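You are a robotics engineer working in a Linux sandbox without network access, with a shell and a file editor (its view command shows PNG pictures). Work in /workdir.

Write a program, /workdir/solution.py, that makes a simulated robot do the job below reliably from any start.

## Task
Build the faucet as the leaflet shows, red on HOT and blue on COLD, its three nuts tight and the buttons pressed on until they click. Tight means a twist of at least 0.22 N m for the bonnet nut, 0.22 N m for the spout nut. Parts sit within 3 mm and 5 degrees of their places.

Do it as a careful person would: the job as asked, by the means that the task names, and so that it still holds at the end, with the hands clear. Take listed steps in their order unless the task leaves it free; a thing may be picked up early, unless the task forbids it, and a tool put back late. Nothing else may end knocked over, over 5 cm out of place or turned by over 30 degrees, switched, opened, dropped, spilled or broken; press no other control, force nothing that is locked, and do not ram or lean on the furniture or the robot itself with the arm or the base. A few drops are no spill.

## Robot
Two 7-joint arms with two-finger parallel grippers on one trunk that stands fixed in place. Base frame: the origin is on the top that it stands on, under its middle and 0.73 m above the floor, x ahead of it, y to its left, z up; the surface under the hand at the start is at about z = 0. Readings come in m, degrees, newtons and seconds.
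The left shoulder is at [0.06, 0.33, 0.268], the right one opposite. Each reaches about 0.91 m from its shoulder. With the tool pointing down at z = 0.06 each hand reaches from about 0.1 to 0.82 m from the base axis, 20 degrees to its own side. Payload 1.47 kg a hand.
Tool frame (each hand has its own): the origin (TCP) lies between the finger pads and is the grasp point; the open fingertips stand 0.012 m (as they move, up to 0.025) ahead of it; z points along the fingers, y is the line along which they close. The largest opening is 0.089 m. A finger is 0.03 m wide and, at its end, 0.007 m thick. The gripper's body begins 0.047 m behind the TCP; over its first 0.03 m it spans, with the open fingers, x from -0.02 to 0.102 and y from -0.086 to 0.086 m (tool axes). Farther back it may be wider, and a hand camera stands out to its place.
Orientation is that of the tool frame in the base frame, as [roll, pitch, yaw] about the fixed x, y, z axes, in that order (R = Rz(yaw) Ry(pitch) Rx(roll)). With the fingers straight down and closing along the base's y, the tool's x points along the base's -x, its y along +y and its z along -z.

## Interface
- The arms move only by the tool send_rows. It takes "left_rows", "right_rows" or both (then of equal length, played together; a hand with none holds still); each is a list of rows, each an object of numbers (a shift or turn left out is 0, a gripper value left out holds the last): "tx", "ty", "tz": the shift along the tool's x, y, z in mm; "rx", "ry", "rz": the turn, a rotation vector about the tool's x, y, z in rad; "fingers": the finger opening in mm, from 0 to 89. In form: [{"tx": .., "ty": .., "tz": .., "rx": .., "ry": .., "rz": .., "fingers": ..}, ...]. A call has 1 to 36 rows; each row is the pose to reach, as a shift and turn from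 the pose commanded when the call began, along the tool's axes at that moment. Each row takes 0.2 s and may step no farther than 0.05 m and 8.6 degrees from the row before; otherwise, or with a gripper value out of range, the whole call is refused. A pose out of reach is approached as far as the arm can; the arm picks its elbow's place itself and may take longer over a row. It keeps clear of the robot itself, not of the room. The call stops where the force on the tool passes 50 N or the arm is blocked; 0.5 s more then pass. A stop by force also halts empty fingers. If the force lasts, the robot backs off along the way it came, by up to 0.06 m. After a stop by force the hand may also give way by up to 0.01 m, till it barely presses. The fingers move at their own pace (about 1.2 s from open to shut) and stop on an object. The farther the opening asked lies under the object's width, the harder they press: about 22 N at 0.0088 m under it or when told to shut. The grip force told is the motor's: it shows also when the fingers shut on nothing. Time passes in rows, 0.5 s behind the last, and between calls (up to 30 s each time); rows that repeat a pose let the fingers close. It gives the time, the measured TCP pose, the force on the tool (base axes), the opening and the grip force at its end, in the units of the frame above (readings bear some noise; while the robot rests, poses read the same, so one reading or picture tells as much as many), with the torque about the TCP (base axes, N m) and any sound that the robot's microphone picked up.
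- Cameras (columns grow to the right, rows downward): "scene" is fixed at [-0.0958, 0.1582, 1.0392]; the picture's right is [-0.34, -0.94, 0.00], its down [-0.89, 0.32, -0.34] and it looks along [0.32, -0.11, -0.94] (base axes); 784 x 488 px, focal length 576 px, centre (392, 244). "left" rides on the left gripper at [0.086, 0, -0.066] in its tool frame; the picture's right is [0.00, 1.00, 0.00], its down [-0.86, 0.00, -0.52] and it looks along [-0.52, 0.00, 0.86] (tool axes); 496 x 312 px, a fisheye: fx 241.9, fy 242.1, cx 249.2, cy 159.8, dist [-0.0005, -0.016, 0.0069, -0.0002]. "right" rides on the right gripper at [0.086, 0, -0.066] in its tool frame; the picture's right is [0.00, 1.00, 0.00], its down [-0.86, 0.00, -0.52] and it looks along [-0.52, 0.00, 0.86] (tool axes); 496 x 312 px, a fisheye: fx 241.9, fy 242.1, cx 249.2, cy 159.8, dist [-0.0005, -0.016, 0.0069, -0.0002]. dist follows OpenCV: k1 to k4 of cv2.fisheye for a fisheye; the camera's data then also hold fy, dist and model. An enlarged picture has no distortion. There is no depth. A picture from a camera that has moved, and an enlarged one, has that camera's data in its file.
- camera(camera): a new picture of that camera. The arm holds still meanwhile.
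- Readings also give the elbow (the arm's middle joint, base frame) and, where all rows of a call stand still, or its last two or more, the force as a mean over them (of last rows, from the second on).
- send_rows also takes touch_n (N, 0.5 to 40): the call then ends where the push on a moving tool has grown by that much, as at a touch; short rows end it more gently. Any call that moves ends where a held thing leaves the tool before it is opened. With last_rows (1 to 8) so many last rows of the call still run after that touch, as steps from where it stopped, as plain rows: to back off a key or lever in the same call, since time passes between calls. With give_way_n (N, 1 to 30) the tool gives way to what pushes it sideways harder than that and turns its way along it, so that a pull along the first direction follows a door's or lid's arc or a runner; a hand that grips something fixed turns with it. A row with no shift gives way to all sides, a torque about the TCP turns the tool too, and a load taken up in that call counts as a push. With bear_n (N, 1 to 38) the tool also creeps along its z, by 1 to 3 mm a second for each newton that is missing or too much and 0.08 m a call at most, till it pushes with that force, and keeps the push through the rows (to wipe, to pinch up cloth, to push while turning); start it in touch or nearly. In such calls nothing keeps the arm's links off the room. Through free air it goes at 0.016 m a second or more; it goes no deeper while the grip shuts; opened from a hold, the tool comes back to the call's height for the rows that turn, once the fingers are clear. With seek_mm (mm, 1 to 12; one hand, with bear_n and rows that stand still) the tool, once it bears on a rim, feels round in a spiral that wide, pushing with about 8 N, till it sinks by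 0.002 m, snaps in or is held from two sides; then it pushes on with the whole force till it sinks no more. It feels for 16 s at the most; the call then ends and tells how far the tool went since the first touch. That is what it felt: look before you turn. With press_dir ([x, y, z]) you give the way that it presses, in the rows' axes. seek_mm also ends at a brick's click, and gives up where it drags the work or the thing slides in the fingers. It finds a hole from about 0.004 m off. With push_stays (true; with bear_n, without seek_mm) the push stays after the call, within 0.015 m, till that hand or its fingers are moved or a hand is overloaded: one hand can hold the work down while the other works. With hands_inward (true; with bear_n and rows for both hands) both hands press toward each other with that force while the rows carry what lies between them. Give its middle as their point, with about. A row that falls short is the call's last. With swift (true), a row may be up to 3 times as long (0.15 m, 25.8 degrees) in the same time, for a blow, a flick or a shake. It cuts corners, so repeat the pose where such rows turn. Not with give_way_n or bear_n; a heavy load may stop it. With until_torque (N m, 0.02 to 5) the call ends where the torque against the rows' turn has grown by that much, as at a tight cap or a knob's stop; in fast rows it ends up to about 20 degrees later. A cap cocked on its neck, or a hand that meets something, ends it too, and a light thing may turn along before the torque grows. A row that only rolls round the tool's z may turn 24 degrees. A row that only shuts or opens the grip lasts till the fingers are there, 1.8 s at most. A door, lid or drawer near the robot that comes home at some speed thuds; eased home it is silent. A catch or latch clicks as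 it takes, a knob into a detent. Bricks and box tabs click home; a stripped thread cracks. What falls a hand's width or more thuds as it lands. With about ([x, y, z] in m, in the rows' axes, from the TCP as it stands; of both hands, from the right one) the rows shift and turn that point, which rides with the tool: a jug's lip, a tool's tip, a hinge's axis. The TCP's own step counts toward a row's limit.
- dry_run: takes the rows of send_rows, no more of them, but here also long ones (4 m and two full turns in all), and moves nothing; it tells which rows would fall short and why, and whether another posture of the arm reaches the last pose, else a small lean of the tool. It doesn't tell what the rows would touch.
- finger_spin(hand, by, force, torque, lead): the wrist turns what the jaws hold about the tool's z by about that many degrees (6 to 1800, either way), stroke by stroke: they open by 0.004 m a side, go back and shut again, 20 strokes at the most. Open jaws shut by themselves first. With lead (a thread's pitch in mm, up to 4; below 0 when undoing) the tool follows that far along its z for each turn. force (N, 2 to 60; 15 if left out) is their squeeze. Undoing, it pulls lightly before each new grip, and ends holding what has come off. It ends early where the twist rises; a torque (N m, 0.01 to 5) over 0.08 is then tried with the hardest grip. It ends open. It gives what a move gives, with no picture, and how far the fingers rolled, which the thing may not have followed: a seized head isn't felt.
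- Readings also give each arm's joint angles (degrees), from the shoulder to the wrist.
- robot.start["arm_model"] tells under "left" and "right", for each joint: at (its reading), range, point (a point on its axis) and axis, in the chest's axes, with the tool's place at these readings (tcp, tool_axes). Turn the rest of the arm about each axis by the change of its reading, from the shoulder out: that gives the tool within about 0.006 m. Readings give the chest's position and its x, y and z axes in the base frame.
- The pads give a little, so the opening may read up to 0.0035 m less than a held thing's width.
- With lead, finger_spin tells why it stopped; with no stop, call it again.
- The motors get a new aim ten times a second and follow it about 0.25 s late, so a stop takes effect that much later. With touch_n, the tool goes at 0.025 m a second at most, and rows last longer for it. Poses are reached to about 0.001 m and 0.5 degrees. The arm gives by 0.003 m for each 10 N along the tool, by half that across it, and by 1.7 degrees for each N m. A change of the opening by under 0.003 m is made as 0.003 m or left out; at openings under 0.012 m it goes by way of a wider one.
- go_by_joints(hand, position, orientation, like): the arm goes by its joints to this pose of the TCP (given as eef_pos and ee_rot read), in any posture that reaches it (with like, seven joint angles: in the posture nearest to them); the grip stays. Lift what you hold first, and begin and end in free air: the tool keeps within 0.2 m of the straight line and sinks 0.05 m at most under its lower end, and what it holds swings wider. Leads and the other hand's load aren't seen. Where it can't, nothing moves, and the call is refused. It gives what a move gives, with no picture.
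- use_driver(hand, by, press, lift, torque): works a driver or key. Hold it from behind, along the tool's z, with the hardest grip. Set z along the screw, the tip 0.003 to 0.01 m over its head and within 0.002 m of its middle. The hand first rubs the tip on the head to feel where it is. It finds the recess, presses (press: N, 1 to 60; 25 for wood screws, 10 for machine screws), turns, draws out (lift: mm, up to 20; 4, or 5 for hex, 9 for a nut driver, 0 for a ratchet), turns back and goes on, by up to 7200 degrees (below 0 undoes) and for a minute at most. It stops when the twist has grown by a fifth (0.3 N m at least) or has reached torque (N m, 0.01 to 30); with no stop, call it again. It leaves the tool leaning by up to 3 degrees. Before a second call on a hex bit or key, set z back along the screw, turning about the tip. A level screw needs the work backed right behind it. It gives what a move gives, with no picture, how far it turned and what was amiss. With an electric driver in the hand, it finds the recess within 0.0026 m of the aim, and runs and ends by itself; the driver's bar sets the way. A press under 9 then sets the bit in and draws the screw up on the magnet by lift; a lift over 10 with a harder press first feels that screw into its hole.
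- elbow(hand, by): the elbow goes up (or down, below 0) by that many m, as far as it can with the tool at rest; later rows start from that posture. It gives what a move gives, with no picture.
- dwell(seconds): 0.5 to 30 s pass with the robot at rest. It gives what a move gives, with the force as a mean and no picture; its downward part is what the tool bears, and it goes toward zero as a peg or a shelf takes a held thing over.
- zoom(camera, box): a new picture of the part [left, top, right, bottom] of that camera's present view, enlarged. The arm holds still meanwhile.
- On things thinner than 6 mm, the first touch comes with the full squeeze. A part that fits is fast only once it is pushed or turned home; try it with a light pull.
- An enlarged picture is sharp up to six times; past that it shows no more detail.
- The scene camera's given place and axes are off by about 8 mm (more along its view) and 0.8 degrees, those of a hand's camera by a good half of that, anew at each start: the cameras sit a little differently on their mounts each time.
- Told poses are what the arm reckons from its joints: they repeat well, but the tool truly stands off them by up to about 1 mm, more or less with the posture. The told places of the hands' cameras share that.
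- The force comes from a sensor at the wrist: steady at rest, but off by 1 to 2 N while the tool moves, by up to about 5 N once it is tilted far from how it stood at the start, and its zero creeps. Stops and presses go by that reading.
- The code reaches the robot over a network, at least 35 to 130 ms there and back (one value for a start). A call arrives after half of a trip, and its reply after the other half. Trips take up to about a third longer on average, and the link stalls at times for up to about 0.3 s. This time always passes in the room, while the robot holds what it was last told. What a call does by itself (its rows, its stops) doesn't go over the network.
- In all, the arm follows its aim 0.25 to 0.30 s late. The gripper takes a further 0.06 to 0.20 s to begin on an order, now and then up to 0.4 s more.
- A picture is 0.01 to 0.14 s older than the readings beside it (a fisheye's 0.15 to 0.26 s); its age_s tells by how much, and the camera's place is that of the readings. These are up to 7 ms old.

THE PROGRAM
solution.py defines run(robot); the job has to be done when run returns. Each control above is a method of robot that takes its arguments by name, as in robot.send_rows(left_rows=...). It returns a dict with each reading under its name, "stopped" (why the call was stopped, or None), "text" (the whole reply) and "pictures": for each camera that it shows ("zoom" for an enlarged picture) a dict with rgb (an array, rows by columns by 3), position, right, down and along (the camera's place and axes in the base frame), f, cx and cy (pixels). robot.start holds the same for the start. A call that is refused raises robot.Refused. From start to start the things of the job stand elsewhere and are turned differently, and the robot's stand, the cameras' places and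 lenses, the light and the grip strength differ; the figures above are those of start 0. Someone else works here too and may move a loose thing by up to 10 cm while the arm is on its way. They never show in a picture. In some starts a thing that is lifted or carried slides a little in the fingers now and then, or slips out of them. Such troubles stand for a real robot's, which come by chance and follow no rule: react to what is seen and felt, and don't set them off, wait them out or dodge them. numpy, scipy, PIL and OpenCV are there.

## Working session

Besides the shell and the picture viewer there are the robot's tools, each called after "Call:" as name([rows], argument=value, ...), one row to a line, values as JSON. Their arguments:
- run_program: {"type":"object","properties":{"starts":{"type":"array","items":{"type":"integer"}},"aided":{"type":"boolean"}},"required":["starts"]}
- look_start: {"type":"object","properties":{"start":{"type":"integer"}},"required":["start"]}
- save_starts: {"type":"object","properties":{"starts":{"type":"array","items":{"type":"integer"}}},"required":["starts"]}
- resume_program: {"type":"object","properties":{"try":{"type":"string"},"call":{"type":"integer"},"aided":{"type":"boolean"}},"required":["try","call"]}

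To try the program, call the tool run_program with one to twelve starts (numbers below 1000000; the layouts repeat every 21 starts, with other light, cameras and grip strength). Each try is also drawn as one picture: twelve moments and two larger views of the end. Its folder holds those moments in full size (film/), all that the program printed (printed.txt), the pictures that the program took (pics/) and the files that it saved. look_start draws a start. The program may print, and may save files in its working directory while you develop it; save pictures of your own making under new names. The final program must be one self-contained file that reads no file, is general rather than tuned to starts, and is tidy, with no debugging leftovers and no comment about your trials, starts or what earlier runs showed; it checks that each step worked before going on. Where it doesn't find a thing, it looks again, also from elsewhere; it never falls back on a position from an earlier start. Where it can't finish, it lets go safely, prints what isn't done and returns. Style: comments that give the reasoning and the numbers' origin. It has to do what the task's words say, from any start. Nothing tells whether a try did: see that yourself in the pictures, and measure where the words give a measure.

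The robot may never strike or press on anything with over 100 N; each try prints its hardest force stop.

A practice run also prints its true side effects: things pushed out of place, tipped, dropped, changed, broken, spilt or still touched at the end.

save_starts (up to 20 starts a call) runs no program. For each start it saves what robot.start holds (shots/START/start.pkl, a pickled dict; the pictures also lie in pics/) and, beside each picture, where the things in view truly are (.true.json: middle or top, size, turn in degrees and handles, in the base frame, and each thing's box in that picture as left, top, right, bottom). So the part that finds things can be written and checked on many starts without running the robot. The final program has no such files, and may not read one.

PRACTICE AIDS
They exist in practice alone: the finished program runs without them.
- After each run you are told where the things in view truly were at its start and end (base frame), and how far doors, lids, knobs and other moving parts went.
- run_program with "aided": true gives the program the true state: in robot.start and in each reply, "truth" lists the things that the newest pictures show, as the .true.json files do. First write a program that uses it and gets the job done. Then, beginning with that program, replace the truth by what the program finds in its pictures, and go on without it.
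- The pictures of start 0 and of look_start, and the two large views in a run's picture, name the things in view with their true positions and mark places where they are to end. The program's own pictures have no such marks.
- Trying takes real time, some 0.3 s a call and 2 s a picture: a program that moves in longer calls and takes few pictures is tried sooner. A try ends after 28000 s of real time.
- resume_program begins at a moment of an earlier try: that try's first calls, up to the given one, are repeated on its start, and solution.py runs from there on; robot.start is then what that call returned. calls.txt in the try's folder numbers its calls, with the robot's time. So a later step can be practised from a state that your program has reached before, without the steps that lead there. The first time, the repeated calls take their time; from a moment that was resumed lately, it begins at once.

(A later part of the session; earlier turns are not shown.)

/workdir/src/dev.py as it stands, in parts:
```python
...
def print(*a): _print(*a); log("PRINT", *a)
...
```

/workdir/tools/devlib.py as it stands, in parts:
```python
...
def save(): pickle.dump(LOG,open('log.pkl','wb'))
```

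```bash
cd /workdir; grep -n "SPOUT_DRAG" old/src1*/70_job.py | grep "= " | grep -v square; cat src/40_arm.py
```

```text
old/src10/70_job.py:7:SPOUT_DRAG = 2.0  # how far its nut takes the spout along, clockwise, as it gets tight
old/src11/70_job.py:7:SPOUT_DRAG = 3.7  # how far its nut takes the spout along, clockwise, as it gets tight
old/src12/70_job.py:7:SPOUT_DRAG = 3.7  # how far its nut takes the spout along, clockwise, as it gets tight


# ---------------------------------------------------------------- one arm

# The trunk between the arms: a foot with a bracket at 120 mm, and a mast that leans back from it.
TRUNK = [prism((0, 0), 60, 50), prism((0, 0), 130, 8, 0, 110, 50), prism((-10, 0), 900, 28)]
SHOULDERS = {"left": np.array([60.0, 330.0, 268.0]), "right": np.array([60.0, -330.0, 268.0])}
# Each arm stands on a flange and a column that is as thick as the narrow side of its shoulder.
COLUMNS = TRUNK + [prism(shoulder, top, radius) for shoulder in SHOULDERS.values()
                   for top, radius in ((12, 64), (900, 54))]
# Near the table, the robot itself keeps the fingers another 30 mm from these columns.
KEEP_OUT = [prism(shoulder, 90, 84) for shoulder in SHOULDERS.values()]


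class Arm:
    def __init__(self, robot, name):
        self.robot, self.name = robot, name
        self.side = 1 if name == "left" else -1
        self.shoulder = SHOULDERS[name]
        self.other_shoulder = self.shoulder * [1, -1, 1]
        lens = robot.start["pictures"][name]
        self.lens = lens["f"], np.array([lens["cx"], lens["cy"]]), np.array(lens["rgb"].shape[1::-1])
        self.mount, self.gains = np.zeros(6), np.ones(3)
        self.bias = np.zeros(3)
        self.posts = {}  # the tops of the posts as this arm reckons them, by their side of the stand
        self.hold = None
        self.parked = False
        self.elbow_aside = 0.0  # where it stayed when it was last raised
        self.heard = ""
        self.read(robot.start)
        self.aim = self.tcp, self.axes
        self.pose = Pose.of(self.tcp, self.axes)

    def read(self, reply):
        self.reply = reply
        self.heard += reply["text"].partition("heard:")[2].partition("\n")[0]
        self.tcp = 1000 * np.array(reply[self.name + "_eef_pos"]) + self.bias
        self.axes = Rotation.from_euler("xyz", reply[self.name + "_ee_rot"], degrees=True).as_matrix()
        self.gap = 1000 * reply[self.name + "_finger_gap"]
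        self.force = np.array(reply[self.name + "_contact_force"])
        self.joints = np.array(reply[self.name + "_joint angles"])

    def wrist_turn(self, pose):
        """About the last joint's angle: zero with the camera facing away from the shoulder."""
        return wrap(pose.yaw - bearing(pose.tcp - 247 * pose.axes[:, 2] - self.shoulder))

    def strain(self, pose):
        """Below zero where the arm is at ease in the pose, and above zero out of its reach.

        From the arm's model: the wrist joint lies 247 mm behind the TCP and 76 mm aside. The upper
        arm is 298 mm long and the forearm 351, and the elbow folds them to between 170 and 648."""
        axes = pose.axes
        flange = pose.tcp - 247 * axes[:, 2] - self.shoulder
        out = heading(bearing(flange))
        wrist = flange - 76 * unit(out - axes[:, 2] * (out @ axes[:, 2]))
        span = np.linalg.norm(wrist)
        # The forearm comes down on the wrist, so a hand that tilts across it needs more of the last joint.
        slope = np.arcsin(wrist[2] / span) - np.arccos(min((span ** 2 + 351 ** 2 - 298 ** 2) / (702 * span), 1)) - 0.22
        upright = self.wrist_turn(pose)
        tilted = upright + wrap(bearing((np.cos(slope) * out + np.sin(slope) * UP) @ axes) - upright, 180)
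        return max(172 - span, span - 635, 190 - flat(flange), max(abs(upright), abs(tilted)) - 162,
                   245 - flat(flange + self.shoulder - self.other_shoulder))

    # ---- moves

    def rows(self, poses):
        tcp, axes = self.aim
        rows = []
        for pose in poses:
            step = np.r_[(pose.tcp - tcp) @ axes, Rotation.from_matrix(axes.T @ pose.axes).as_rotvec()]
            rows.append(dict(zip(("tx", "ty", "tz", "rx", "ry", "rz"), map(float, step))))
        return rows

    def call(self, control, **arguments):
        try:
            self.read(getattr(self.robot, control)(**arguments))
        except self.robot.Refused as refusal:
            raise Trouble(str(refusal)) from refusal
        self.parked = False

    def send(self, poses, fingers=None, **options):
        """Plays poses as rows; gives the reason if the robot stopped short."""
        for first in range(0, len(poses), 36):
            chunk = poses[first:first + 36]
            rows = self.rows(chunk)
            if fingers is not None:
                rows = [dict(row, fingers=float(np.clip(fingers, 0, 89))) for row in rows]
            self.call("send_rows", **{self.name + "_rows": rows}, **options)
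            goal, stopped = chunk[-1], self.reply["stopped"]
            if stopped or options.keys() - {"touch_n"} or np.linalg.norm(goal.tcp - self.tcp) > 4:
                self.resume()
            else:
                # Rows count from the commanded pose, which the readings scatter around by 0.3 mm; a
                # quarter of each difference keeps the record of it from drifting.
                error = Rotation.from_matrix(goal.axes.T @ self.axes).as_rotvec()
                self.aim, self.pose = (goal.tcp + (self.tcp - goal.tcp) / 4, goal.axes @ turn(error / 4)), goal
            log_reply(self)
            if self.hold and (self.gap < self.hold.width / 3 or "left the tool" in (stopped or "")):
                part = self.hold.part
                part.foot, part.frame = self.held_pose()
                part.lose(at_height(part.middle, part.foot[2]))
                log("DROPPED", self.hold.part.name, self.hold.part.last_place, self.pose)
                self.hold = None
                self.robot.dwell(seconds=2)  # for it to come to rest
                raise Trouble("it slipped out of the fingers")
            if stopped:
                return stopped
        return None

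    def move(self, poses, **options):
        """As send, for moves that nothing should stop."""
        stopped = self.send(poses, **options)
        free = not stopped and "leant on" not in self.reply["text"]
        if free and 4 < np.linalg.norm(poses[-1].tcp - self.tcp) < 40:  # the elbow may still be on its way
            log("short", poses[-1].tcp - self.tcp, self.joints)
            stopped = self.send(self.between(self.pose, poses[-1]) + poses[-1:], **options)
        if stopped or np.linalg.norm(poses[-1].tcp - self.tcp) > 4:
            log("short", poses[-1].tcp - self.tcp, self.joints)
            raise Trouble(stopped or "the arm fell short of its goal")

    def resume(self):
        """After a move whose end the robot chose, goes on from where the tool is."""
        self.aim = self.tcp, self.axes
        self.pose = Pose.of(self.tcp, self.axes)

    def command(self, control, **arguments):
        """One of the robot's own manoeuvres."""
        self.call(control, hand=self.name, **arguments)
        self.resume()
        log_reply(self)
        return self.reply["stopped"]

    def raise_elbow(self):
        """The arm turns the tool with all its joints. So its elbow strays sideways from move to move,
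        and in the end meets the other arm or drives a joint to its stop."""
        out = heading(bearing(self.tcp - 247 * self.axes[:, 2] - self.shoulder))
        aside = np.cross(out, 1000 * np.array(self.reply[self.name + "_elbow"]) - self.shoulder)[2]
        if abs(aside) > 40 and abs(aside - self.elbow_aside) > 15:
            self.command("elbow", by=0.3)
            log("elbow", self.name, aside, self.joints)
            self.elbow_aside = np.cross(out, 1000 * np.array(self.reply[self.name + "_elbow"]) - self.shoulder)[2]

    def between(self, start, end, step=40.0, around=False):
        """Poses from start to end; around swings about the shoulder instead of going straight."""
        a, b = start.tcp - self.shoulder, end.tcp - self.shoulder
        swing = wrap(bearing(b) - bearing(a))
        spin = wrap(end.yaw - start.yaw)
        if around:  # turn the way that keeps the last joint inside its range
            spin += 360 * round((swing + self.wrist_turn(end) - self.wrist_turn(start) - spin) / 360)
        length = np.linalg.norm(b - a)
        if around:
            length = np.hypot(length, np.radians(swing) * max(flat(a), flat(b)) / 2)
        angles = np.array([spin, end.lean - start.lean, end.roll - start.roll])
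        count = int(np.ceil(max(length / step, (abs(spin) + np.hypot(*angles[1:])) / 8 - 0.01, 1)))
        poses = []
        for t in np.arange(1, count + 1) / count:
            tcp = a + t * (b - a)
            if around:
                radius = flat(a) + t * (flat(b) - flat(a))
                tcp = radius * heading(bearing(a) + t * swing) + tcp[2] * UP
            poses.append(Pose(self.shoulder + tcp, *(start[1:] + t * angles)))
        return poses

    def line(self, end, step=25.0, **options):
        """Goes straight to a pose, and comes to rest there."""
        self.move(self.between(self.pose, end, step) + [end], **options)

    def feel(self, end, force, step=4.0, **options):
        """Goes straight towards a pose; tells whether something pushed back with that force first."""
        return bool(self.send(self.between(self.pose, end, step), touch_n=force, **options))

    def fingers(self, opening):
        self.send([self.pose] * 2, fingers=opening)

    def step_out(self):
        """The robot lets fingers that were shut inside its keep-out zone leave it only sideways."""
        for zone in KEEP_OUT:
            depth = -clearance(self.pose.hand(self.gap), [zone])
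            if depth > 0:
                self.feel(self.pose.moved((depth + 2) * heading(bearing(self.tcp - zone[:3])) + UP), 10)

    def held_pose(self):
        return self.tcp + self.axes @ self.hold.foot, self.axes @ self.hold.frame

    def body(self, pose, fingers=None):
        """Points of the hand and of what it holds, or of the hand as its fingers go to another gap."""
        points = pose.hand(self.gap)
        if self.hold:
            return np.vstack([points, pose.tcp + self.hold.hull() @ pose.axes.T])
        return points if fingers is None else np.vstack([points, pose.hand(fingers)])

    def hides(self, points, eye):
        """Which points the hand covers from an eye; its pads give by 3 mm."""
        sight = sight_lines(points, eye, np.arange(2, 50, 2.5))
        return (hand_distances((sight - self.tcp) @ self.axes, self.gap + 3) < 0).any(1)

    def gate(self, pose):
        """The nearest pose from which the hand may turn freely, with a clear way to it. A hand that
        is nearly level rights itself on the spot: turning it while it travels may flip the wrist."""
        if np.hypot(pose.lean, pose.roll) > 45:
            pose = Pose(pose.tcp, pose.yaw)
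        for distance in range(0, 241, 30):
            options = []
            for angle in range(-120, 121, 20):
                gate = pose.moved(distance * heading(angle))
                room = plan_distances(gate.tcp, COLUMNS).min()
                if room > 135 and self.strain(Pose(gate.tcp, bearing(gate.tcp - self.shoulder), 0)) < 0:
                    leg = self.between(pose, gate, 20)
                    if max(map(self.strain, leg)) <= max(self.strain(pose), 0):
                        options.append((min(clearance(self.body(p), COLUMNS) for p in leg), angle))
            if options and max(options)[0] >= min(clearance(self.body(pose), COLUMNS), 12) - 1:
                return pose.moved(distance * heading(max(options)[1])) if distance else pose
        return pose

    def route(self, goal, obstacles, margin=20.0, floor=0.0, fingers=None):
        """Across to the goal over everything by the margin, and never under the floor. The way
        rises late and sinks early, so that a part that slips has but a short way to fall."""
        start = self.pose
        low = max(min(start.tcp[2], goal.tcp[2]), floor)
        first, last = start.at_height(max(low, start.tcp[2])), goal.at_height(max(low, goal.tcp[2]))
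        step = 30 if self.hold else 40
        if flat(last.tcp - first.tcp) < 30 and abs(wrap(last.yaw - first.yaw)) < 10:
            plan = [first] + self.between(first, last, step)
        else:
            gates = [self.gate(first), self.gate(last)]
            # A tilted hand that turns far may line up with the forearm, which flips the wrist.
            ends = [Pose(*gate[:2]) for gate in gates] if abs(wrap(last.yaw - first.yaw)) > 45 else gates
            stops = [first, gates[0], *ends, gates[1], last]
            plan = [first] + [p for k, (a, b) in enumerate(zip(stops, stops[1:])) if a is not b
                              for p in self.between(a.at_height(0), b.at_height(0), step, around=k == 2)]
        needed = [max(rise_needed(self.body(p.at_height(0), fingers), obstacles, margin), low) for p in plan]
        needed = ndimage.maximum_filter1d(needed, 3, mode="nearest")  # so that the steps between are clear too
        needed[0], needed[-1] = max(needed[0], start.tcp[2]), max(needed[-1], goal.tcp[2])
        heights = np.minimum(np.maximum.accumulate(needed), np.maximum.accumulate(needed[::-1])[::-1])
        if not self.hold:
            heights = np.maximum(heights, np.linspace(heights[0], heights[-1], len(plan)))
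        stops = [start] + [p.at_height(z) for p, z in zip(plan, heights)] + [goal]
        return [p for a, b in zip(stops, stops[1:]) if a[1:] != b[1:] or np.linalg.norm(a.tcp - b.tcp) > 0.5
                for p in self.between(a, b, step + 8)] + [goal]

    def can_follow(self, poses):
        keep = np.unique(np.linspace(0, len(poses) - 1, min(len(poses), 36)).round().astype(int))
        reply = self.robot.dry_run(**{self.name + "_rows": self.rows([poses[k] for k in keep])})
        log(*(["dry ok"] if "every row is in reach" in reply["text"] else ["dry", reply["text"][:400], self.joints, [poses[k] for k in keep[::4]], poses[-1]]))
        return "every row is in reach" in reply["text"]

    # ---- pictures

    def camera(self):
        return mounted((CAMERA_AXES @ self.axes.T, self.tcp + self.axes @ CAMERA_PLACE), self.mount)

    def zoom(self, point, radius):
        """An enlarged picture of the ball of that radius around a point."""
        focal, centre, size = self.lens
        axes, eye = self.camera()
        q = axes @ (point - eye)
        # The fisheye is equidistant to within a pixel or two.
        middle = centre + focal * np.arctan2(flat(q), q[2]) * q[:2] / max(flat(q), 1e-6)
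        half = max(focal * np.arctan(radius / np.linalg.norm(q)), 36)  # smaller boxes gain nothing
        middle = np.clip(middle, 20, size - 20)
        return self.picture(np.r_[np.maximum(middle - half, 0), np.minimum(middle + half, size)])

    def picture(self, box):
        reply = self.robot.zoom(camera=self.name, box=[int(v) for v in box])
        view = View(reply["pictures"]["zoom"], self.mount, self.gains)
        # The told TCP and the told camera differ by a millimetre or so that changes with the
        # posture. The jaws keep their place in the picture, so the camera is the reference.
        change = view.told[1] - self.axes @ CAMERA_PLACE - self.tcp
        self.bias, self.tcp = self.bias + change, self.tcp + change
        self.aim, self.pose = (self.aim[0] + change, self.aim[1]), self.pose.moved(change)
        return view
```

```bash
cd /workdir; ls runs/057_start238/film; ls runs/057_start238/pics | tail -30; cat tools/why.py | head -60; cat src/dev.py | sed -n 1,86p | grep -n "def log_reply" -A14
```

```text
00_0s.png
01_25s.png
02_74s.png
03_102s.png
04_160s.png
05_207s.png
06_291s.png
07_363s.png
08_525s.png
09_703s.png
10_1023s.png
11_1139s.png
412_zoom.json
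412_zoom.png
417_zoom.json
417_zoom.png
424_zoom.json
424_zoom.png
437_zoom.json
437_zoom.png
440_zoom.json
440_zoom.png
444_zoom.json
444_zoom.png
451_zoom.json
451_zoom.png
460_zoom.json
460_zoom.png
468_zoom.json
468_zoom.png
475_zoom.json
475_zoom.png
482_zoom.json
482_zoom.png
489_zoom.json
489_zoom.png
496_zoom.json
496_zoom.png
511_zoom.json
511_zoom.png
518_zoom.json
518_zoom.png
exec(open('/workdir/tools/off.py').read())
def log(*a): _print(*[fmt(x) for x in a])
class Fake:
    start=pickle.load(open('/workdir/shots/0/start.pkl','rb'))
def job_of(run,n): return restore(Job(Fake()),'/workdir/runs/%s/state_%d.pkl'%(run,n))
def part_of(job,name): return [p for p in job.bench.parts if p.name==name][0]
def label(job,t):
    b=job.bench
    for n,L in [('stand',b.stand()),('leaflet',b.leaflet),('holder',b.holders),('column',COLUMNS)]+[(p.name,p.prisms()) for p in b.parts if p.foot is not None]:
        for i,q in enumerate(L):
            if np.allclose(q,t): return '%s%d'%(n,i)
def why(job,p,n=5,holds=None):
    b=job.bench; floors,things=b.around(p); things=things+COLUMNS
    log(p.name,p.foot,'axis',p.axis,'yaw',p.yaw,'stand',b.middle,'floors',[label(job,f) for f in floors[1:]]); rows=[]; cnt=[0,0,0]
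    for hold in holds or table_holds(p):
        pose,back=job.grasp_pose(hold,floors); near=hold.approach(pose); hv=near.back(56)
        pts=np.vstack([q.hand(hold.width+12) for q in (pose,near,near.back(28),hv)])
        st=min(max(a.strain(pose),a.strain(hv)) for a in job.arms); cnt[0]+=1; cnt[1]+=st<=0; cnt[2]+=back<=hold.spare
        c=[clearance(pts,things),clearance(pts,floors)]
        t=things[np.argmin([clearance(pts,[t]) for t in things])]; k=distances(pts,[t]).argmin()
        if back<=hold.spare: rows.append((min(c[0],c[1]+1.5,-st),fmt(pose),'end %s back %.1f/%.1f strain %.0f'%(hold.end,back,hold.spare,st),fmt(c),label(job,t),(pts[k]-pose.tcp)@pose.axes))
    _print('  holds/reach/depth',cnt)
    for r in sorted(rows,key=lambda r:-r[0])[:n]: _print('  ',*r[1:])
def last_state(run,c): return max(k for k in (int(f.split('_')[-1][:-4]) for f in glob.glob('/workdir/runs/%s/state_*.pkl'%run)) if k<=c)
if __name__=='__main__' and len(sys.argv)>3:
    for k in range(1,len(sys.argv),3):
        job=job_of(sys.argv[k],int(sys.argv[k+1])); why(job,part_of(job,sys.argv[k+2]))
19:def log_reply(arm):
20-    s = sounds(arm.reply)
21-    if s: log("   reply", s)
22-TRUE_NAME = {"plate": "cover plate", "diverter": "spray diverter", "ring": "bearing ring", "spout": "swivel spout", "seal": "valve seal", "shroud": "valve shroud", "handle": "cross handle"}
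23-def truths(part):
24-    n = TRUE_NAME.get(part.kind_name, part.name if part.kind_name in ("cartridge", "button") else part.kind_name)
25-    return [t for t in DEV.get("latest", []) if t["name"] == n]
26-def truth_of(part): return [(np.array(t["centre"]) * 1000, t["foot_top_z"][0] * 1000, t["yaw"], t["tilt"]) for t in truths(part)]
27-def true_hold(arm):
28-    T = truth_of(arm.hold.part)
29-    if not T: return ""
30-    foot, frame = arm.held_pose(); c = foot + frame @ ([83, 0, 41.5] if arm.hold.part.kind_name == "spout" else [0, 0, arm.hold.part.height / 2])
31-    t = min(T, key=lambda t: np.linalg.norm(t[0] - c))
32-    return "TRUE shift %s tilt %s" % ((t[0] - c) @ arm.axes, t[3])
33-class Counting:
```

```bash
cd /workdir; cat src/45_bench.py | sed -n 1,150p
```

```text
# ---------------------------------------------------------------- what stands where

TABLE = prism((0, 0), 0, 2000)
KIT_AREA = (30, 650), (-560, 560)  # where the kit may be laid out, in x and y
WORK_AREA = (-150, 650), (-590, 590)  # the table within reach
DECK_TOP, DECK_BOTTOM = 63.0, 45.0


def first_floor(kind_name):
    """The height of a part's foot as the kit is laid out: three in a holder, the spout on a rest."""
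    return {"cartridge": 5.0, "diverter": 5.0, "spout": 14.5}.get(kind_name, 0.0)


class Bench:
    """The stand, the leaflet and the parts, as last seen."""

    def __init__(self):
        self.parts = parts_in_order()
        self.middle = None  # under the centre post
        self.frame = LEVEL  # of the stand: x to its back, y to its left
        self.hot_side = 1
        self.leaflet, self.holders, self.margins = [], [], []
        self.strays = []  # places where something lies that is not known yet

    def named(self, kind_name):
        return [part for part in self.parts if part.kind_name == kind_name]

    def on_stand(self, x, y, z=0.0):
        return self.middle + self.frame @ [x, y, z]

    def side(self, post):
        """1 for the left post, 0 for the centre one and -1 for the right one."""
        return {"hot": self.hot_side, "centre": 0, "cold": -self.hot_side}[post]

    def post(self, side):
        return self.on_stand(0, side * POST_SPACING, POST_TOP[side])

    def stand(self):
        """Its deck, the body's bar and posts, its legs and the brackets that screw them down."""
        yaw = bearing(self.frame[:, 0])
        return [prism(self.middle, DECK_TOP, 0, yaw, 88, 288, DECK_BOTTOM),
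                prism(self.middle, 69, 0, yaw, 30, 236, DECK_TOP),
                *[prism(self.post(side), top, 15) for side, top in POST_TOP.items()],
                *[prism(self.on_stand(0, y), top, 0, yaw, length, 18) for y in (-135, 135)
                  for top, length in ((DECK_TOP, 88), (22, 126))]]

    def things(self, without=None):
        """Everything on the table."""
        if self.middle is None:  # not seen yet: nothing in the work area is taller than the built faucet
            return [prism((0, 0), 170, 2000), prism((760, 0), LEAFLET_TOP, 0, 0, 400, 2000)]
        prisms = self.stand() + self.leaflet + self.holders
        for part in self.parts:
            if part.foot is not None and part is not without:
                prisms += part.prisms()
        return prisms

    def obstacles(self):
        """What a way across the table passes over; a stray may be as large as a shroud."""
        return [TABLE] + self.things() + self.margins + [prism(place, place[2] + 50, 30) for place in self.strays]

    def around(self, part):
        """What a loose part rests on, and everything else."""
        things = self.things(without=part)
        under = (plan_distances(part.middle, things) < 0) & (tops(things) < part.top)
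        return [TABLE] + list(compress(things, under)), list(compress(things, ~under))

    def screen(self, part, spot):
        """A test for the points of a part near that spot that the stand or a holder hides from an eye."""
        things = nearby(spot, self.stand() + self.holders, 2 * part.extent + 70)
        return lambda points, eye: (distances(sight_lines(points, eye, np.arange(0, 80, 12)), things) < -2).any(1)

    def find_body(self, views):
        """Each post that seems to show suggests a place for all three; the views then vote."""
        spots, guesses = grid((180, 500), (-320, 320), 36), []
        for side, offsets in ((0, [0]), (1, [-POST_SPACING, POST_SPACING])):
            for fit, _ in distinct(scan(views, POST[side], [(LEVEL, POST_TOP[side] * UP)], spots, 19), 8, 6):
                guesses += [Fit(0, at_height(fit.foot + offset * frame[:, 1], POST_TOP[0]), frame)
                            for offset in offsets for frame in map(yawed, range(-18, 19, 6))]
        # The cameras are not calibrated yet and disagree by up to 12 mm.
        best = max(guesses, key=lambda fit: support(views, BODY, fit, 12), default=None)
        if best is None or support(views, BODY, best, 12) < 0.5:
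            return False
        self.middle, self.frame = at_height(best.foot, 0), best.frame
        self.place_leaflet(self.on_stand(100, 0), self.frame)  # until it is seen, it may stand that close
        return True

    def place_leaflet(self, foot, frame):
        """As a flight of steps, finest where the fingers get near."""
        heights = np.r_[0, 5, 10, 16, 24, 34, 46, np.arange(60, LEAFLET_TOP + 1, 30)]
        self.leaflet = [prism(foot + frame @ (low * LEAFLET_RISE + [110, 0, 0]), high, 1,
                              bearing(frame[:, 0]), 220, LEAFLET_WIDTH)
                        for low, high in zip(heights, heights[1:])]

    def find_leaflet(self, views):
        half, guesses = LEAFLET_WIDTH / 2, []
        stances = [(yawed(yaw), 0 * UP) for yaw in range(-14, 15, 2)]
        for y in (-half, half):
            spots = grid((self.middle[0] + 90, 660), (y - 200, y + 200), 80)
            corner = leaflet_model((0, -0.6 * y), [0], 70)
            for rough, view in distinct(scan(views, corner, stances, spots, 42, 1.5), 10, 5):
                guesses += [fit._replace(foot=fit.foot - y * fit.frame[:, 1])
                            for fit, _ in scan([view], corner, stances, np.array([rough.foot]), 25, 1.5)]
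        whole = leaflet_model((-half, half), (-half, half), 170)
        best = max(guesses, key=lambda fit: support(views, whole, fit, 5), default=None)
        log("found", "leaflet", best.foot, bearing(best.frame[:, 0]), [support(views, whole, best, 5)])
        if best and support(views, whole, best, 5) > 0.55:
            showing = [view for view in views
                       if view.inside(view.project(whole.outline(*best[1:], view.eye)[0])).mean() > 0.2]
            best = fit_outline(showing, whole, best.foot, best.frame, 1, turns=[UP]) if showing else best
            log("refit", best.score, best.foot, bearing(best.frame[:, 0]), len(showing))
            self.place_leaflet(at_height(best.foot, 0), best.frame)

    def read_labels(self, views):
        """The stand's front carries a coloured square 11 mm wide before each of its two words."""
        def share(colour, y):
            patch = self.on_stand(-35.5, y, DECK_TOP) + grid((-4, 4), (-4, 4), 2)
            return max(view.share(colour, patch) for view in views)

        hot_left, hot_right = share("red", 120.5) + share("blue", -82), share("blue", 120.5) + share("red", -82)
        self.hot_side = 1 if hot_left >= hot_right else -1

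    def sightings(self, part, views, spots):
        """Where the views may show the part standing as it does in the kit, the likeliest place first."""
        model, period, offset = part.kind.model, part.kind.period, first_floor(part.kind_name) * UP
        others = self.leaflet + COLUMNS + [p for other in self.parts if other is not part and other.foot is not None
                                           for p in other.prisms() if not other.done]

        def in_the_open(fit, view):
            """A match on, in or behind a known thing is a trick of that thing's edges."""
            middle = fit.foot + part.height / 2 * UP
            sight = middle + np.linspace(0.02, 0.5, 40)[:, None] * (view.eye - middle)
            return plan_distances(middle, others).min() > 0 and clearance(sight, others + self.stand()) > -2

        def with_tube(hub, frame):
            """The view that shows the spout's hub may not show its tube."""
            showing = [view for view in views if view.inside(view.project(hub.foot + frame @ part.centre))]
            return self.rate(part, showing, hub._replace(frame=frame), 6)

        def confirmed(fit, view):
            """What matches in one view only is mostly something else, at another height."""
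            exact = fit_outline([view], model, fit.foot, fit.frame, 1.5, turns=[UP] * bool(period))
            agreed = part.painted([view], exact._replace(score=support(views, model, exact, 12))).score
            return Fit((fit.score + agreed) / 2, at_height(exact.foot, fit.foot[2]), exact.frame)

        # It is enough to look for a part's turn where its round middle shows.
        matches = [match for match in scan(views, model.hub(), [(LEVEL, offset)], spots, 19) if in_the_open(*match)]
        if part.kind_name == "spout":
            return ranked(max((with_tube(hub, yawed(yaw)) for yaw in range(0, 360, 3)), key=by_score)
```

```bash
cd /workdir; python3 - <<'E'
from PIL import Image
im=Image.open('runs/057_start238/film/09_703s.png'); print(im.size)
im.save('v/a.png')
E
grep -n "spout" src/20_kit.py | head -20; grep -n "def fingertip" -A8 src/*.py | head -14; grep -h "pressed spout" runs/05[567]_*/log.txt | awk '{print $5}' | tr '\n' ' '
```

```text
(640, 400)
84:    "spout": Kind(SPOUT, "chrome", [(0, 0, 19.5, 31), (174.5, 42, 12, 41)]
87:    "spout nut": Kind(SPOUT_NUT, "chrome", [(0, 0, 19, 22)], 0, 8, 14, (37.5, 37.5), 133, 124, 117),
91:CAPS = "bonnet nut", "shroud", "spout nut", "handle"  # these go neither into a post nor all the way over it
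94:# spout sinks onto its nozzle or lies on its side, and a cartridge lies on its foot and its flange.
95:# With one end on the deck, the spout slopes by about 30 degrees.
96:RESTING = {"plate": [(0, 0), (180, 0)], "handle": [(0, 0), (180, 0)], "spout": [(0, 14), (96, 4), (-96, 4)],
99:           "spout": [(0, 0), (0, 7), (0, 42)]
177:        for the spout's tube, which has the grey of the ceiling all along."""
181:        enough = 0.65 if self.kind_name == "spout" else 0.12 if self.colour == "chrome" else 0.3
200:            Part("spout"), *pair("shroud"), Part("spout nut"), *pair("handle"), *pair("button")]
src/30_room.py:40:def fingertip(gap):
src/30_room.py-41-    """How far the tips stand ahead of the TCP: they swing on 55 mm links, from 12 mm when open."""
src/30_room.py-42-    return np.sqrt(55.0 ** 2 - (gap / 2 - 8.9) ** 2) - 30.0
src/30_room.py-43-
src/30_room.py-44-
src/30_room.py-45-def box_points(xs, ys, zs, spacing):
src/30_room.py-46-    """Points on the twelve edges of a box."""
src/30_room.py-47-    ticks = [np.linspace(a, b, int(abs(b - a) / spacing) + 2) for a, b in (xs, ys, zs)]
src/30_room.py-48-    grid = np.stack(np.meshgrid(*ticks), -1).reshape(-1, 3)
1.71 0.46 0.96 1.65 1.26 0.65 0.46 1.06 1.06 1.84 2.01 1.54 1.11 0.70 1.22 -0.80 1.41 1.85 1.76 1.26 1.26 1.86 2.06 1.65 -13.74 -0.09 1.12 1.31 0.81 1.31 -0.49 -0.49 1.57 1.01 
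```

View /workdir/v/a.png

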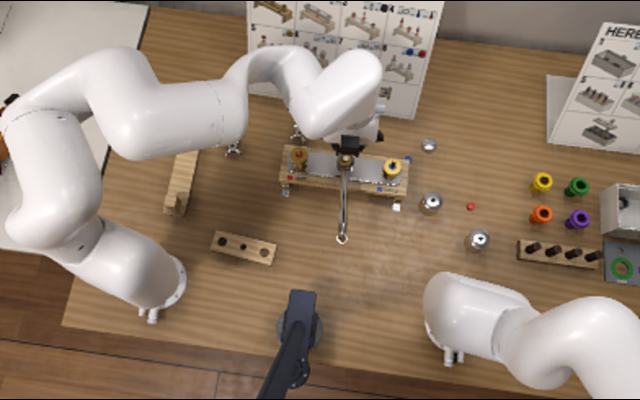

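```bash
cd /workdir; for d in runs/05[3-7]_start*; do [ -f $d/log.txt ] && awk -v d=$(basename $d) '/in hand spout [0-9]/{ih=$6" "$8$9$10$11} /lowered spout \[/{l=$0; sub(/force.*/,"",l); sub(/.*spout/,"",l); n++} /on post spout [0-9]/{ if(n){s=$0; sub(/.*on post spout/,"",s); sub(/yaw.*/,"",s); print d, "inhand", ih, "| n",n, l, "|", s; n=0}}' $d/log.txt; done | cut -c1-190; grep -n "def look_in_hand" -A32 src/55_look.py
```

```text
053_start126 inhand 0.65 [0.2-0.4-0.9] | n 1  [ 0.4  0.3 85.5]  |  0.76 [ 0.8 -0.1  1.2] best (0.76 [360.2 -49.7  86.2]) 
053_start127 inhand 0.56 [0.3-0.8-0.2] | n 1  [ 1.   1.4 85.7]  |  0.84 [0.5 0.1 0.9] best (0.84 [310.1   0.6  85.9]) 
053_start129 inhand 0.58 [-2.1-1.0.] | n 2  [-2.1  0.8 86.5]  |  0.66 [-1.4 -0.1  5.1] best (0.66 [360.2 -50.4  90.1]) 
053_start130 inhand 0.59 [-0.4-1.10.5]gap | n 2  [ -2.3   1.  104.2]  |  0.57 [ 0.8  0.5 -0.1] best (0.57 [310.2   0.3  84.9]) 
054_start132 inhand 0.76 [-0.-0.90.6]gap | n 1  [ 0.7  1.7 85.9]  |  0.55 [ 0.2  0.6 -0.6] best (0.55 [360.9 -49.3  84.4]) 
055_start20 inhand 0.68 [0.20.7-1.1] | n 1  [ 0.6 -0.8 85.5]  |  0.85 [ 0.4 -0.3  0.4] best (0.85 [311.1  -0.2  85.4]) 
055_start210 inhand 0.61 [0.3-0.2-0.6] | n 1  [ 0.9  0.2 98.7]  |  0.67 [-0.9 -1.1  0.8] best (0.68 [360.2 -50.6  97.2]) 
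055_start211 inhand 0.66 [0.1-0.1-0.5] | n 1  [ 0.5 -0.3 85.4]  |  0.81 [ 0.4 -0.1 -0.4] best (0.81 [311.   -0.7  84.6]) 
055_start212 inhand 0.62 [1.2-0.4-0.4] | n 1  [ 0.5  0.9 85.7]  |  0.85 [-0.3 -0.1  0.9] best (0.85 [359.1 -50.5  85.9]) 
055_start213 inhand 0.65 [-0.2-0.5-0.4]gap | n 1  [-0.1 -0.1 85.8]  |  0.79 [0.2 0.2 0.2] best (0.79 [359.2 -51.3  85.2]) 
055_start214 inhand 0.54 [-1.1-0.0.2]gap | n 1  [-0.2 -0.3 85.8]  |  0.83 [-0.8  0.   1.6] best (0.83 [308.2  -0.4  86.6]) 
055_start215 inhand 0.66 [0.20.2-0.3] | n 1  [ 0.6 -0.2 85.2]  |  0.82 [-0.  -0.1 -0.9] best (0.82 [308.8  -0.   84.1]) 
055_start216 inhand 0.67 [0.3-0.1-0.9] | n 1  [ 0.3  0.  85.9]  |  0.82 [ 0.3  0.2 -0.3] best (0.82 [360.4 -49.4  84.7]) 
055_start217 inhand 0.67 [-0.10.-0.6]gap | n 1  [ 0.8  0.  97.7]  |  0.59 [-1.6  0.5  0.5] best (0.67 [360.  -50.6  96.2]) 
055_start218 inhand 0.59 [-0.40.50.5]gap | n 1  [-0.  -0.4 84.9]  |  0.77 [0.1 0.1 0.1] best (0.83 [309.8   0.2  87. ]) 
056_start219 inhand 0.63 [0.4-0.4-1. | n 1  [ 0.5  0.5 85.4]  |  0.77 [ 0.3 -0.5  0.1] best (0.77 [309.6  -1.2  85.1]) 
056_start220 inhand 0.45 [0.70.4-0.6] | n 2  [-2.1  0.  98.6]  |  0.66 [0.1 0.3 0.2] best (0.69 [310.1  -1.1 100.5]) 
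056_start221 inhand 0.65 [0.1-0.-0.6] | n 1  [ 0.4  0.4 85.6]  |  0.79 [ 0.3  0.6 -0.1] best (0.79 [360.4 -50.5  84.9]) 
056_start222 inhand 0.68 [0.5-0.1-0.2] | n 1  [ 1.1 -0.4 85.3]  |  0.69 [ 0.2 -0.2  0.3] best (0.72 [ 361.  -149.7   85.6]) 
056_start223 inhand 0.64 [0.10.9-0.3] | n 1  [ 0.8 -0.5 85.3]  |  0.69 [ 0.1 -0.5  0.8] best (0.70 [360.8 -50.1  86.1]) 
056_start224 inhand 0.57 [1.10.5-0.2] | n 2  [-1.  -0.6 98.1]  |  0.58 [-2.1  1.2  2.7] best (0.72 [359.2  50.5  99.5]) 
056_start225 inhand 0.70 [0.50.6-1. | n 1  [ 0.5 -0.3 85.7]  |  0.73 [0.1 0.  1. ] best (0.73 [360.8 -50.1  86. ]) 
056_start226 inhand 0.64 [1.8-0.3-0.3] | n 1  [ 0.2  0.6 86.8]  |  0.87 [-0.1 -0.5  0.7] best (0.87 [360.4 -50.3  85.7]) 
056_start227 inhand 0.64 [0.20.60.5]gap | n 1  [ 0.8 -0.1 85.2]  |  0.86 [ 0.4 -0.1 -0.4] best (0.86 [360.8 -50.3  84.6]) 
056_start229 inhand 0.66 [-0.-0.1-0.5]gap | n 1  [-0.5  0.5 84.9]  |  0.77 [0.3 0.4 0.3] best (0.77 [310.2  -0.5  85.3]) 
056_start230 inhand 0.69 [-0.90.7-0.6]gap | n 1  [ 0.3 -0.4 85. ]  |  0.83 [-0.1 -0.1 -0.1] best (0.83 [310.7   0.5  84.9]) 
057_start231 inhand 0.67 [0.3-0.6-0.8] | n 1  [ 0.9  1.  85.4]  |  0.78 [ 0.4 -0.   1.2] best (0.78 [360.6 -50.4  86.2]) 
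057_start232 inhand 0.70 [-0.6-0.30.2]gap | n 1  [ 0.4 -0.  85.4]  |  0.76 [ 0.5 -0.1  1.7] best (0.76 [310.3   0.1  86.7]) 
057_start233 inhand 0.62 [-0.3-0.40.6]gap | n 1  [ 0.   0.2 85.6]  |  0.84 [-0.5  0.4  0.7] best (0.84 [360.9 -49.7  85.7]) 
057_start234 inhand 0.28 [2.82.0.2]gap | n 3  [  5.3   4.4 112.5]  |  0.12 [-1.2 -0.2 -4.4] best (0.12 [359.8 -49.9  88.7]) 
057_start234 inhand 0.80 [0.1-0.-0.7] | n 1  [ 0.2  0.7 85.7]  |  0.57 [0.5 0.2 0.6] best (0.57 [361.5 -49.8  85.7]) 
057_start235 inhand 0.50 [1.-0.2-0.5] | n 2  [ -3.3   0.6 102.9]  |  0.49 [-1.   1.8  2.7] best (0.49 [310.    1.7  87.7]) 
057_start236 inhand 0.65 [-0.20.7-0.8]gap | n 1  [ 0.4 -0.6 85.1]  |  0.75 [0.4 0.4 1. ] best (0.75 [312.1   0.7  86. ]) 
057_start237 inhand 0.69 [0.20.40.3]gap | n 1  [ 0.3 -0.3 85.8]  |  0.83 [ 0.4 -0.3  0.5] best (0.83 [362.1 -49.2  85.5]) 
057_start238 inhand 0.64 [0.2-1.-0.5] | n 1  [ 0.4  0.7 85.4]  |  0.83 [ 0.1 -0.   0.4] best (0.83 [360.4 -49.5  85.4]) 
057_start239 inhand 0.63 [0.-0.-0.4] | n 1  [ 0.2  0.3 85. ]  |  0.76 [-0.5  0.1 -0. ] best (0.82 [310.2   1.2  87.2]) 
057_start240 inhand 0.66 [0.2-0.2-0.8] | n 1  [ 0.5  0.2 85.4]  |  0.79 [0.2 0.1 0.2] best (0.79 [310.2   0.5  85.2]) 
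057_start241 inhand 0.50 [2.1-0.4-1. | n 3  [  6.9   1.5 115.3]  |  0.10 [-2.   1.1 -4.1] best (0.16 [305.9  -0.   95.4]) 
057_start241 inhand 0.62 [0.7-0.50.1] | n 1  [ 1.7  0.6 85.8]  |  0.81 [ 0.4 -0.3 -1. ] best (0.81 [308.6  -0.8  84. ]) 
057_start249 inhand 0.37 [0.4-0.40. | n 1  [  0.1   0.2 108.5]  |  0.54 [-1.5  1.6  1.1] best (0.54 [308.9   2.3  86.1]) 
216:    def look_in_hand(self, arm):
217-        """Measures whether the held part has slid down in the fingers. The camera looks straight
218-        down the spout's hub, which hangs far out: there it measures where that is sideways."""
219-        hold, (foot, frame) = arm.hold, arm.held_pose()
220-        part, spout = hold.part, hold.part.kind_name == "spout"
221-        view = arm.zoom(foot + (part.height / 2 - 4) * frame[:, 2], max(part.radius, part.height / 2) + 14)
222-        fit = fit_outline([view], part.kind.model.hub() if spout else part.kind.model, foot, frame, 4 if spout else 9,
223-                          np.diag([2, 2, 1] if spout else [0.4, 0.4, 6]), hidden=arm.hides)
224-        shift = (fit.foot - foot) * ([1, 1, 0] if spout else UP)
225-        keep("hand", part.kind_name, view, arm.tcp, arm.axes, arm.gap, arm.hold[1:], truth_of(part))
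226-        log("in hand", part.name, fit.score, "shift", (fit.foot - foot) @ arm.axes, "gap", arm.gap, true_hold(arm))
227-        if fit.score < 0.3 and part.kind_name not in ("spout", "seal"):  # a seal is as black as the pads
228-            raise Trouble("it does not sit in the fingers as it should")
229-        if fit.score > 0.45 and (spout or shift[2] < -2):
230-            arm.hold = hold._replace(foot=hold.foot + shift @ arm.axes)
```

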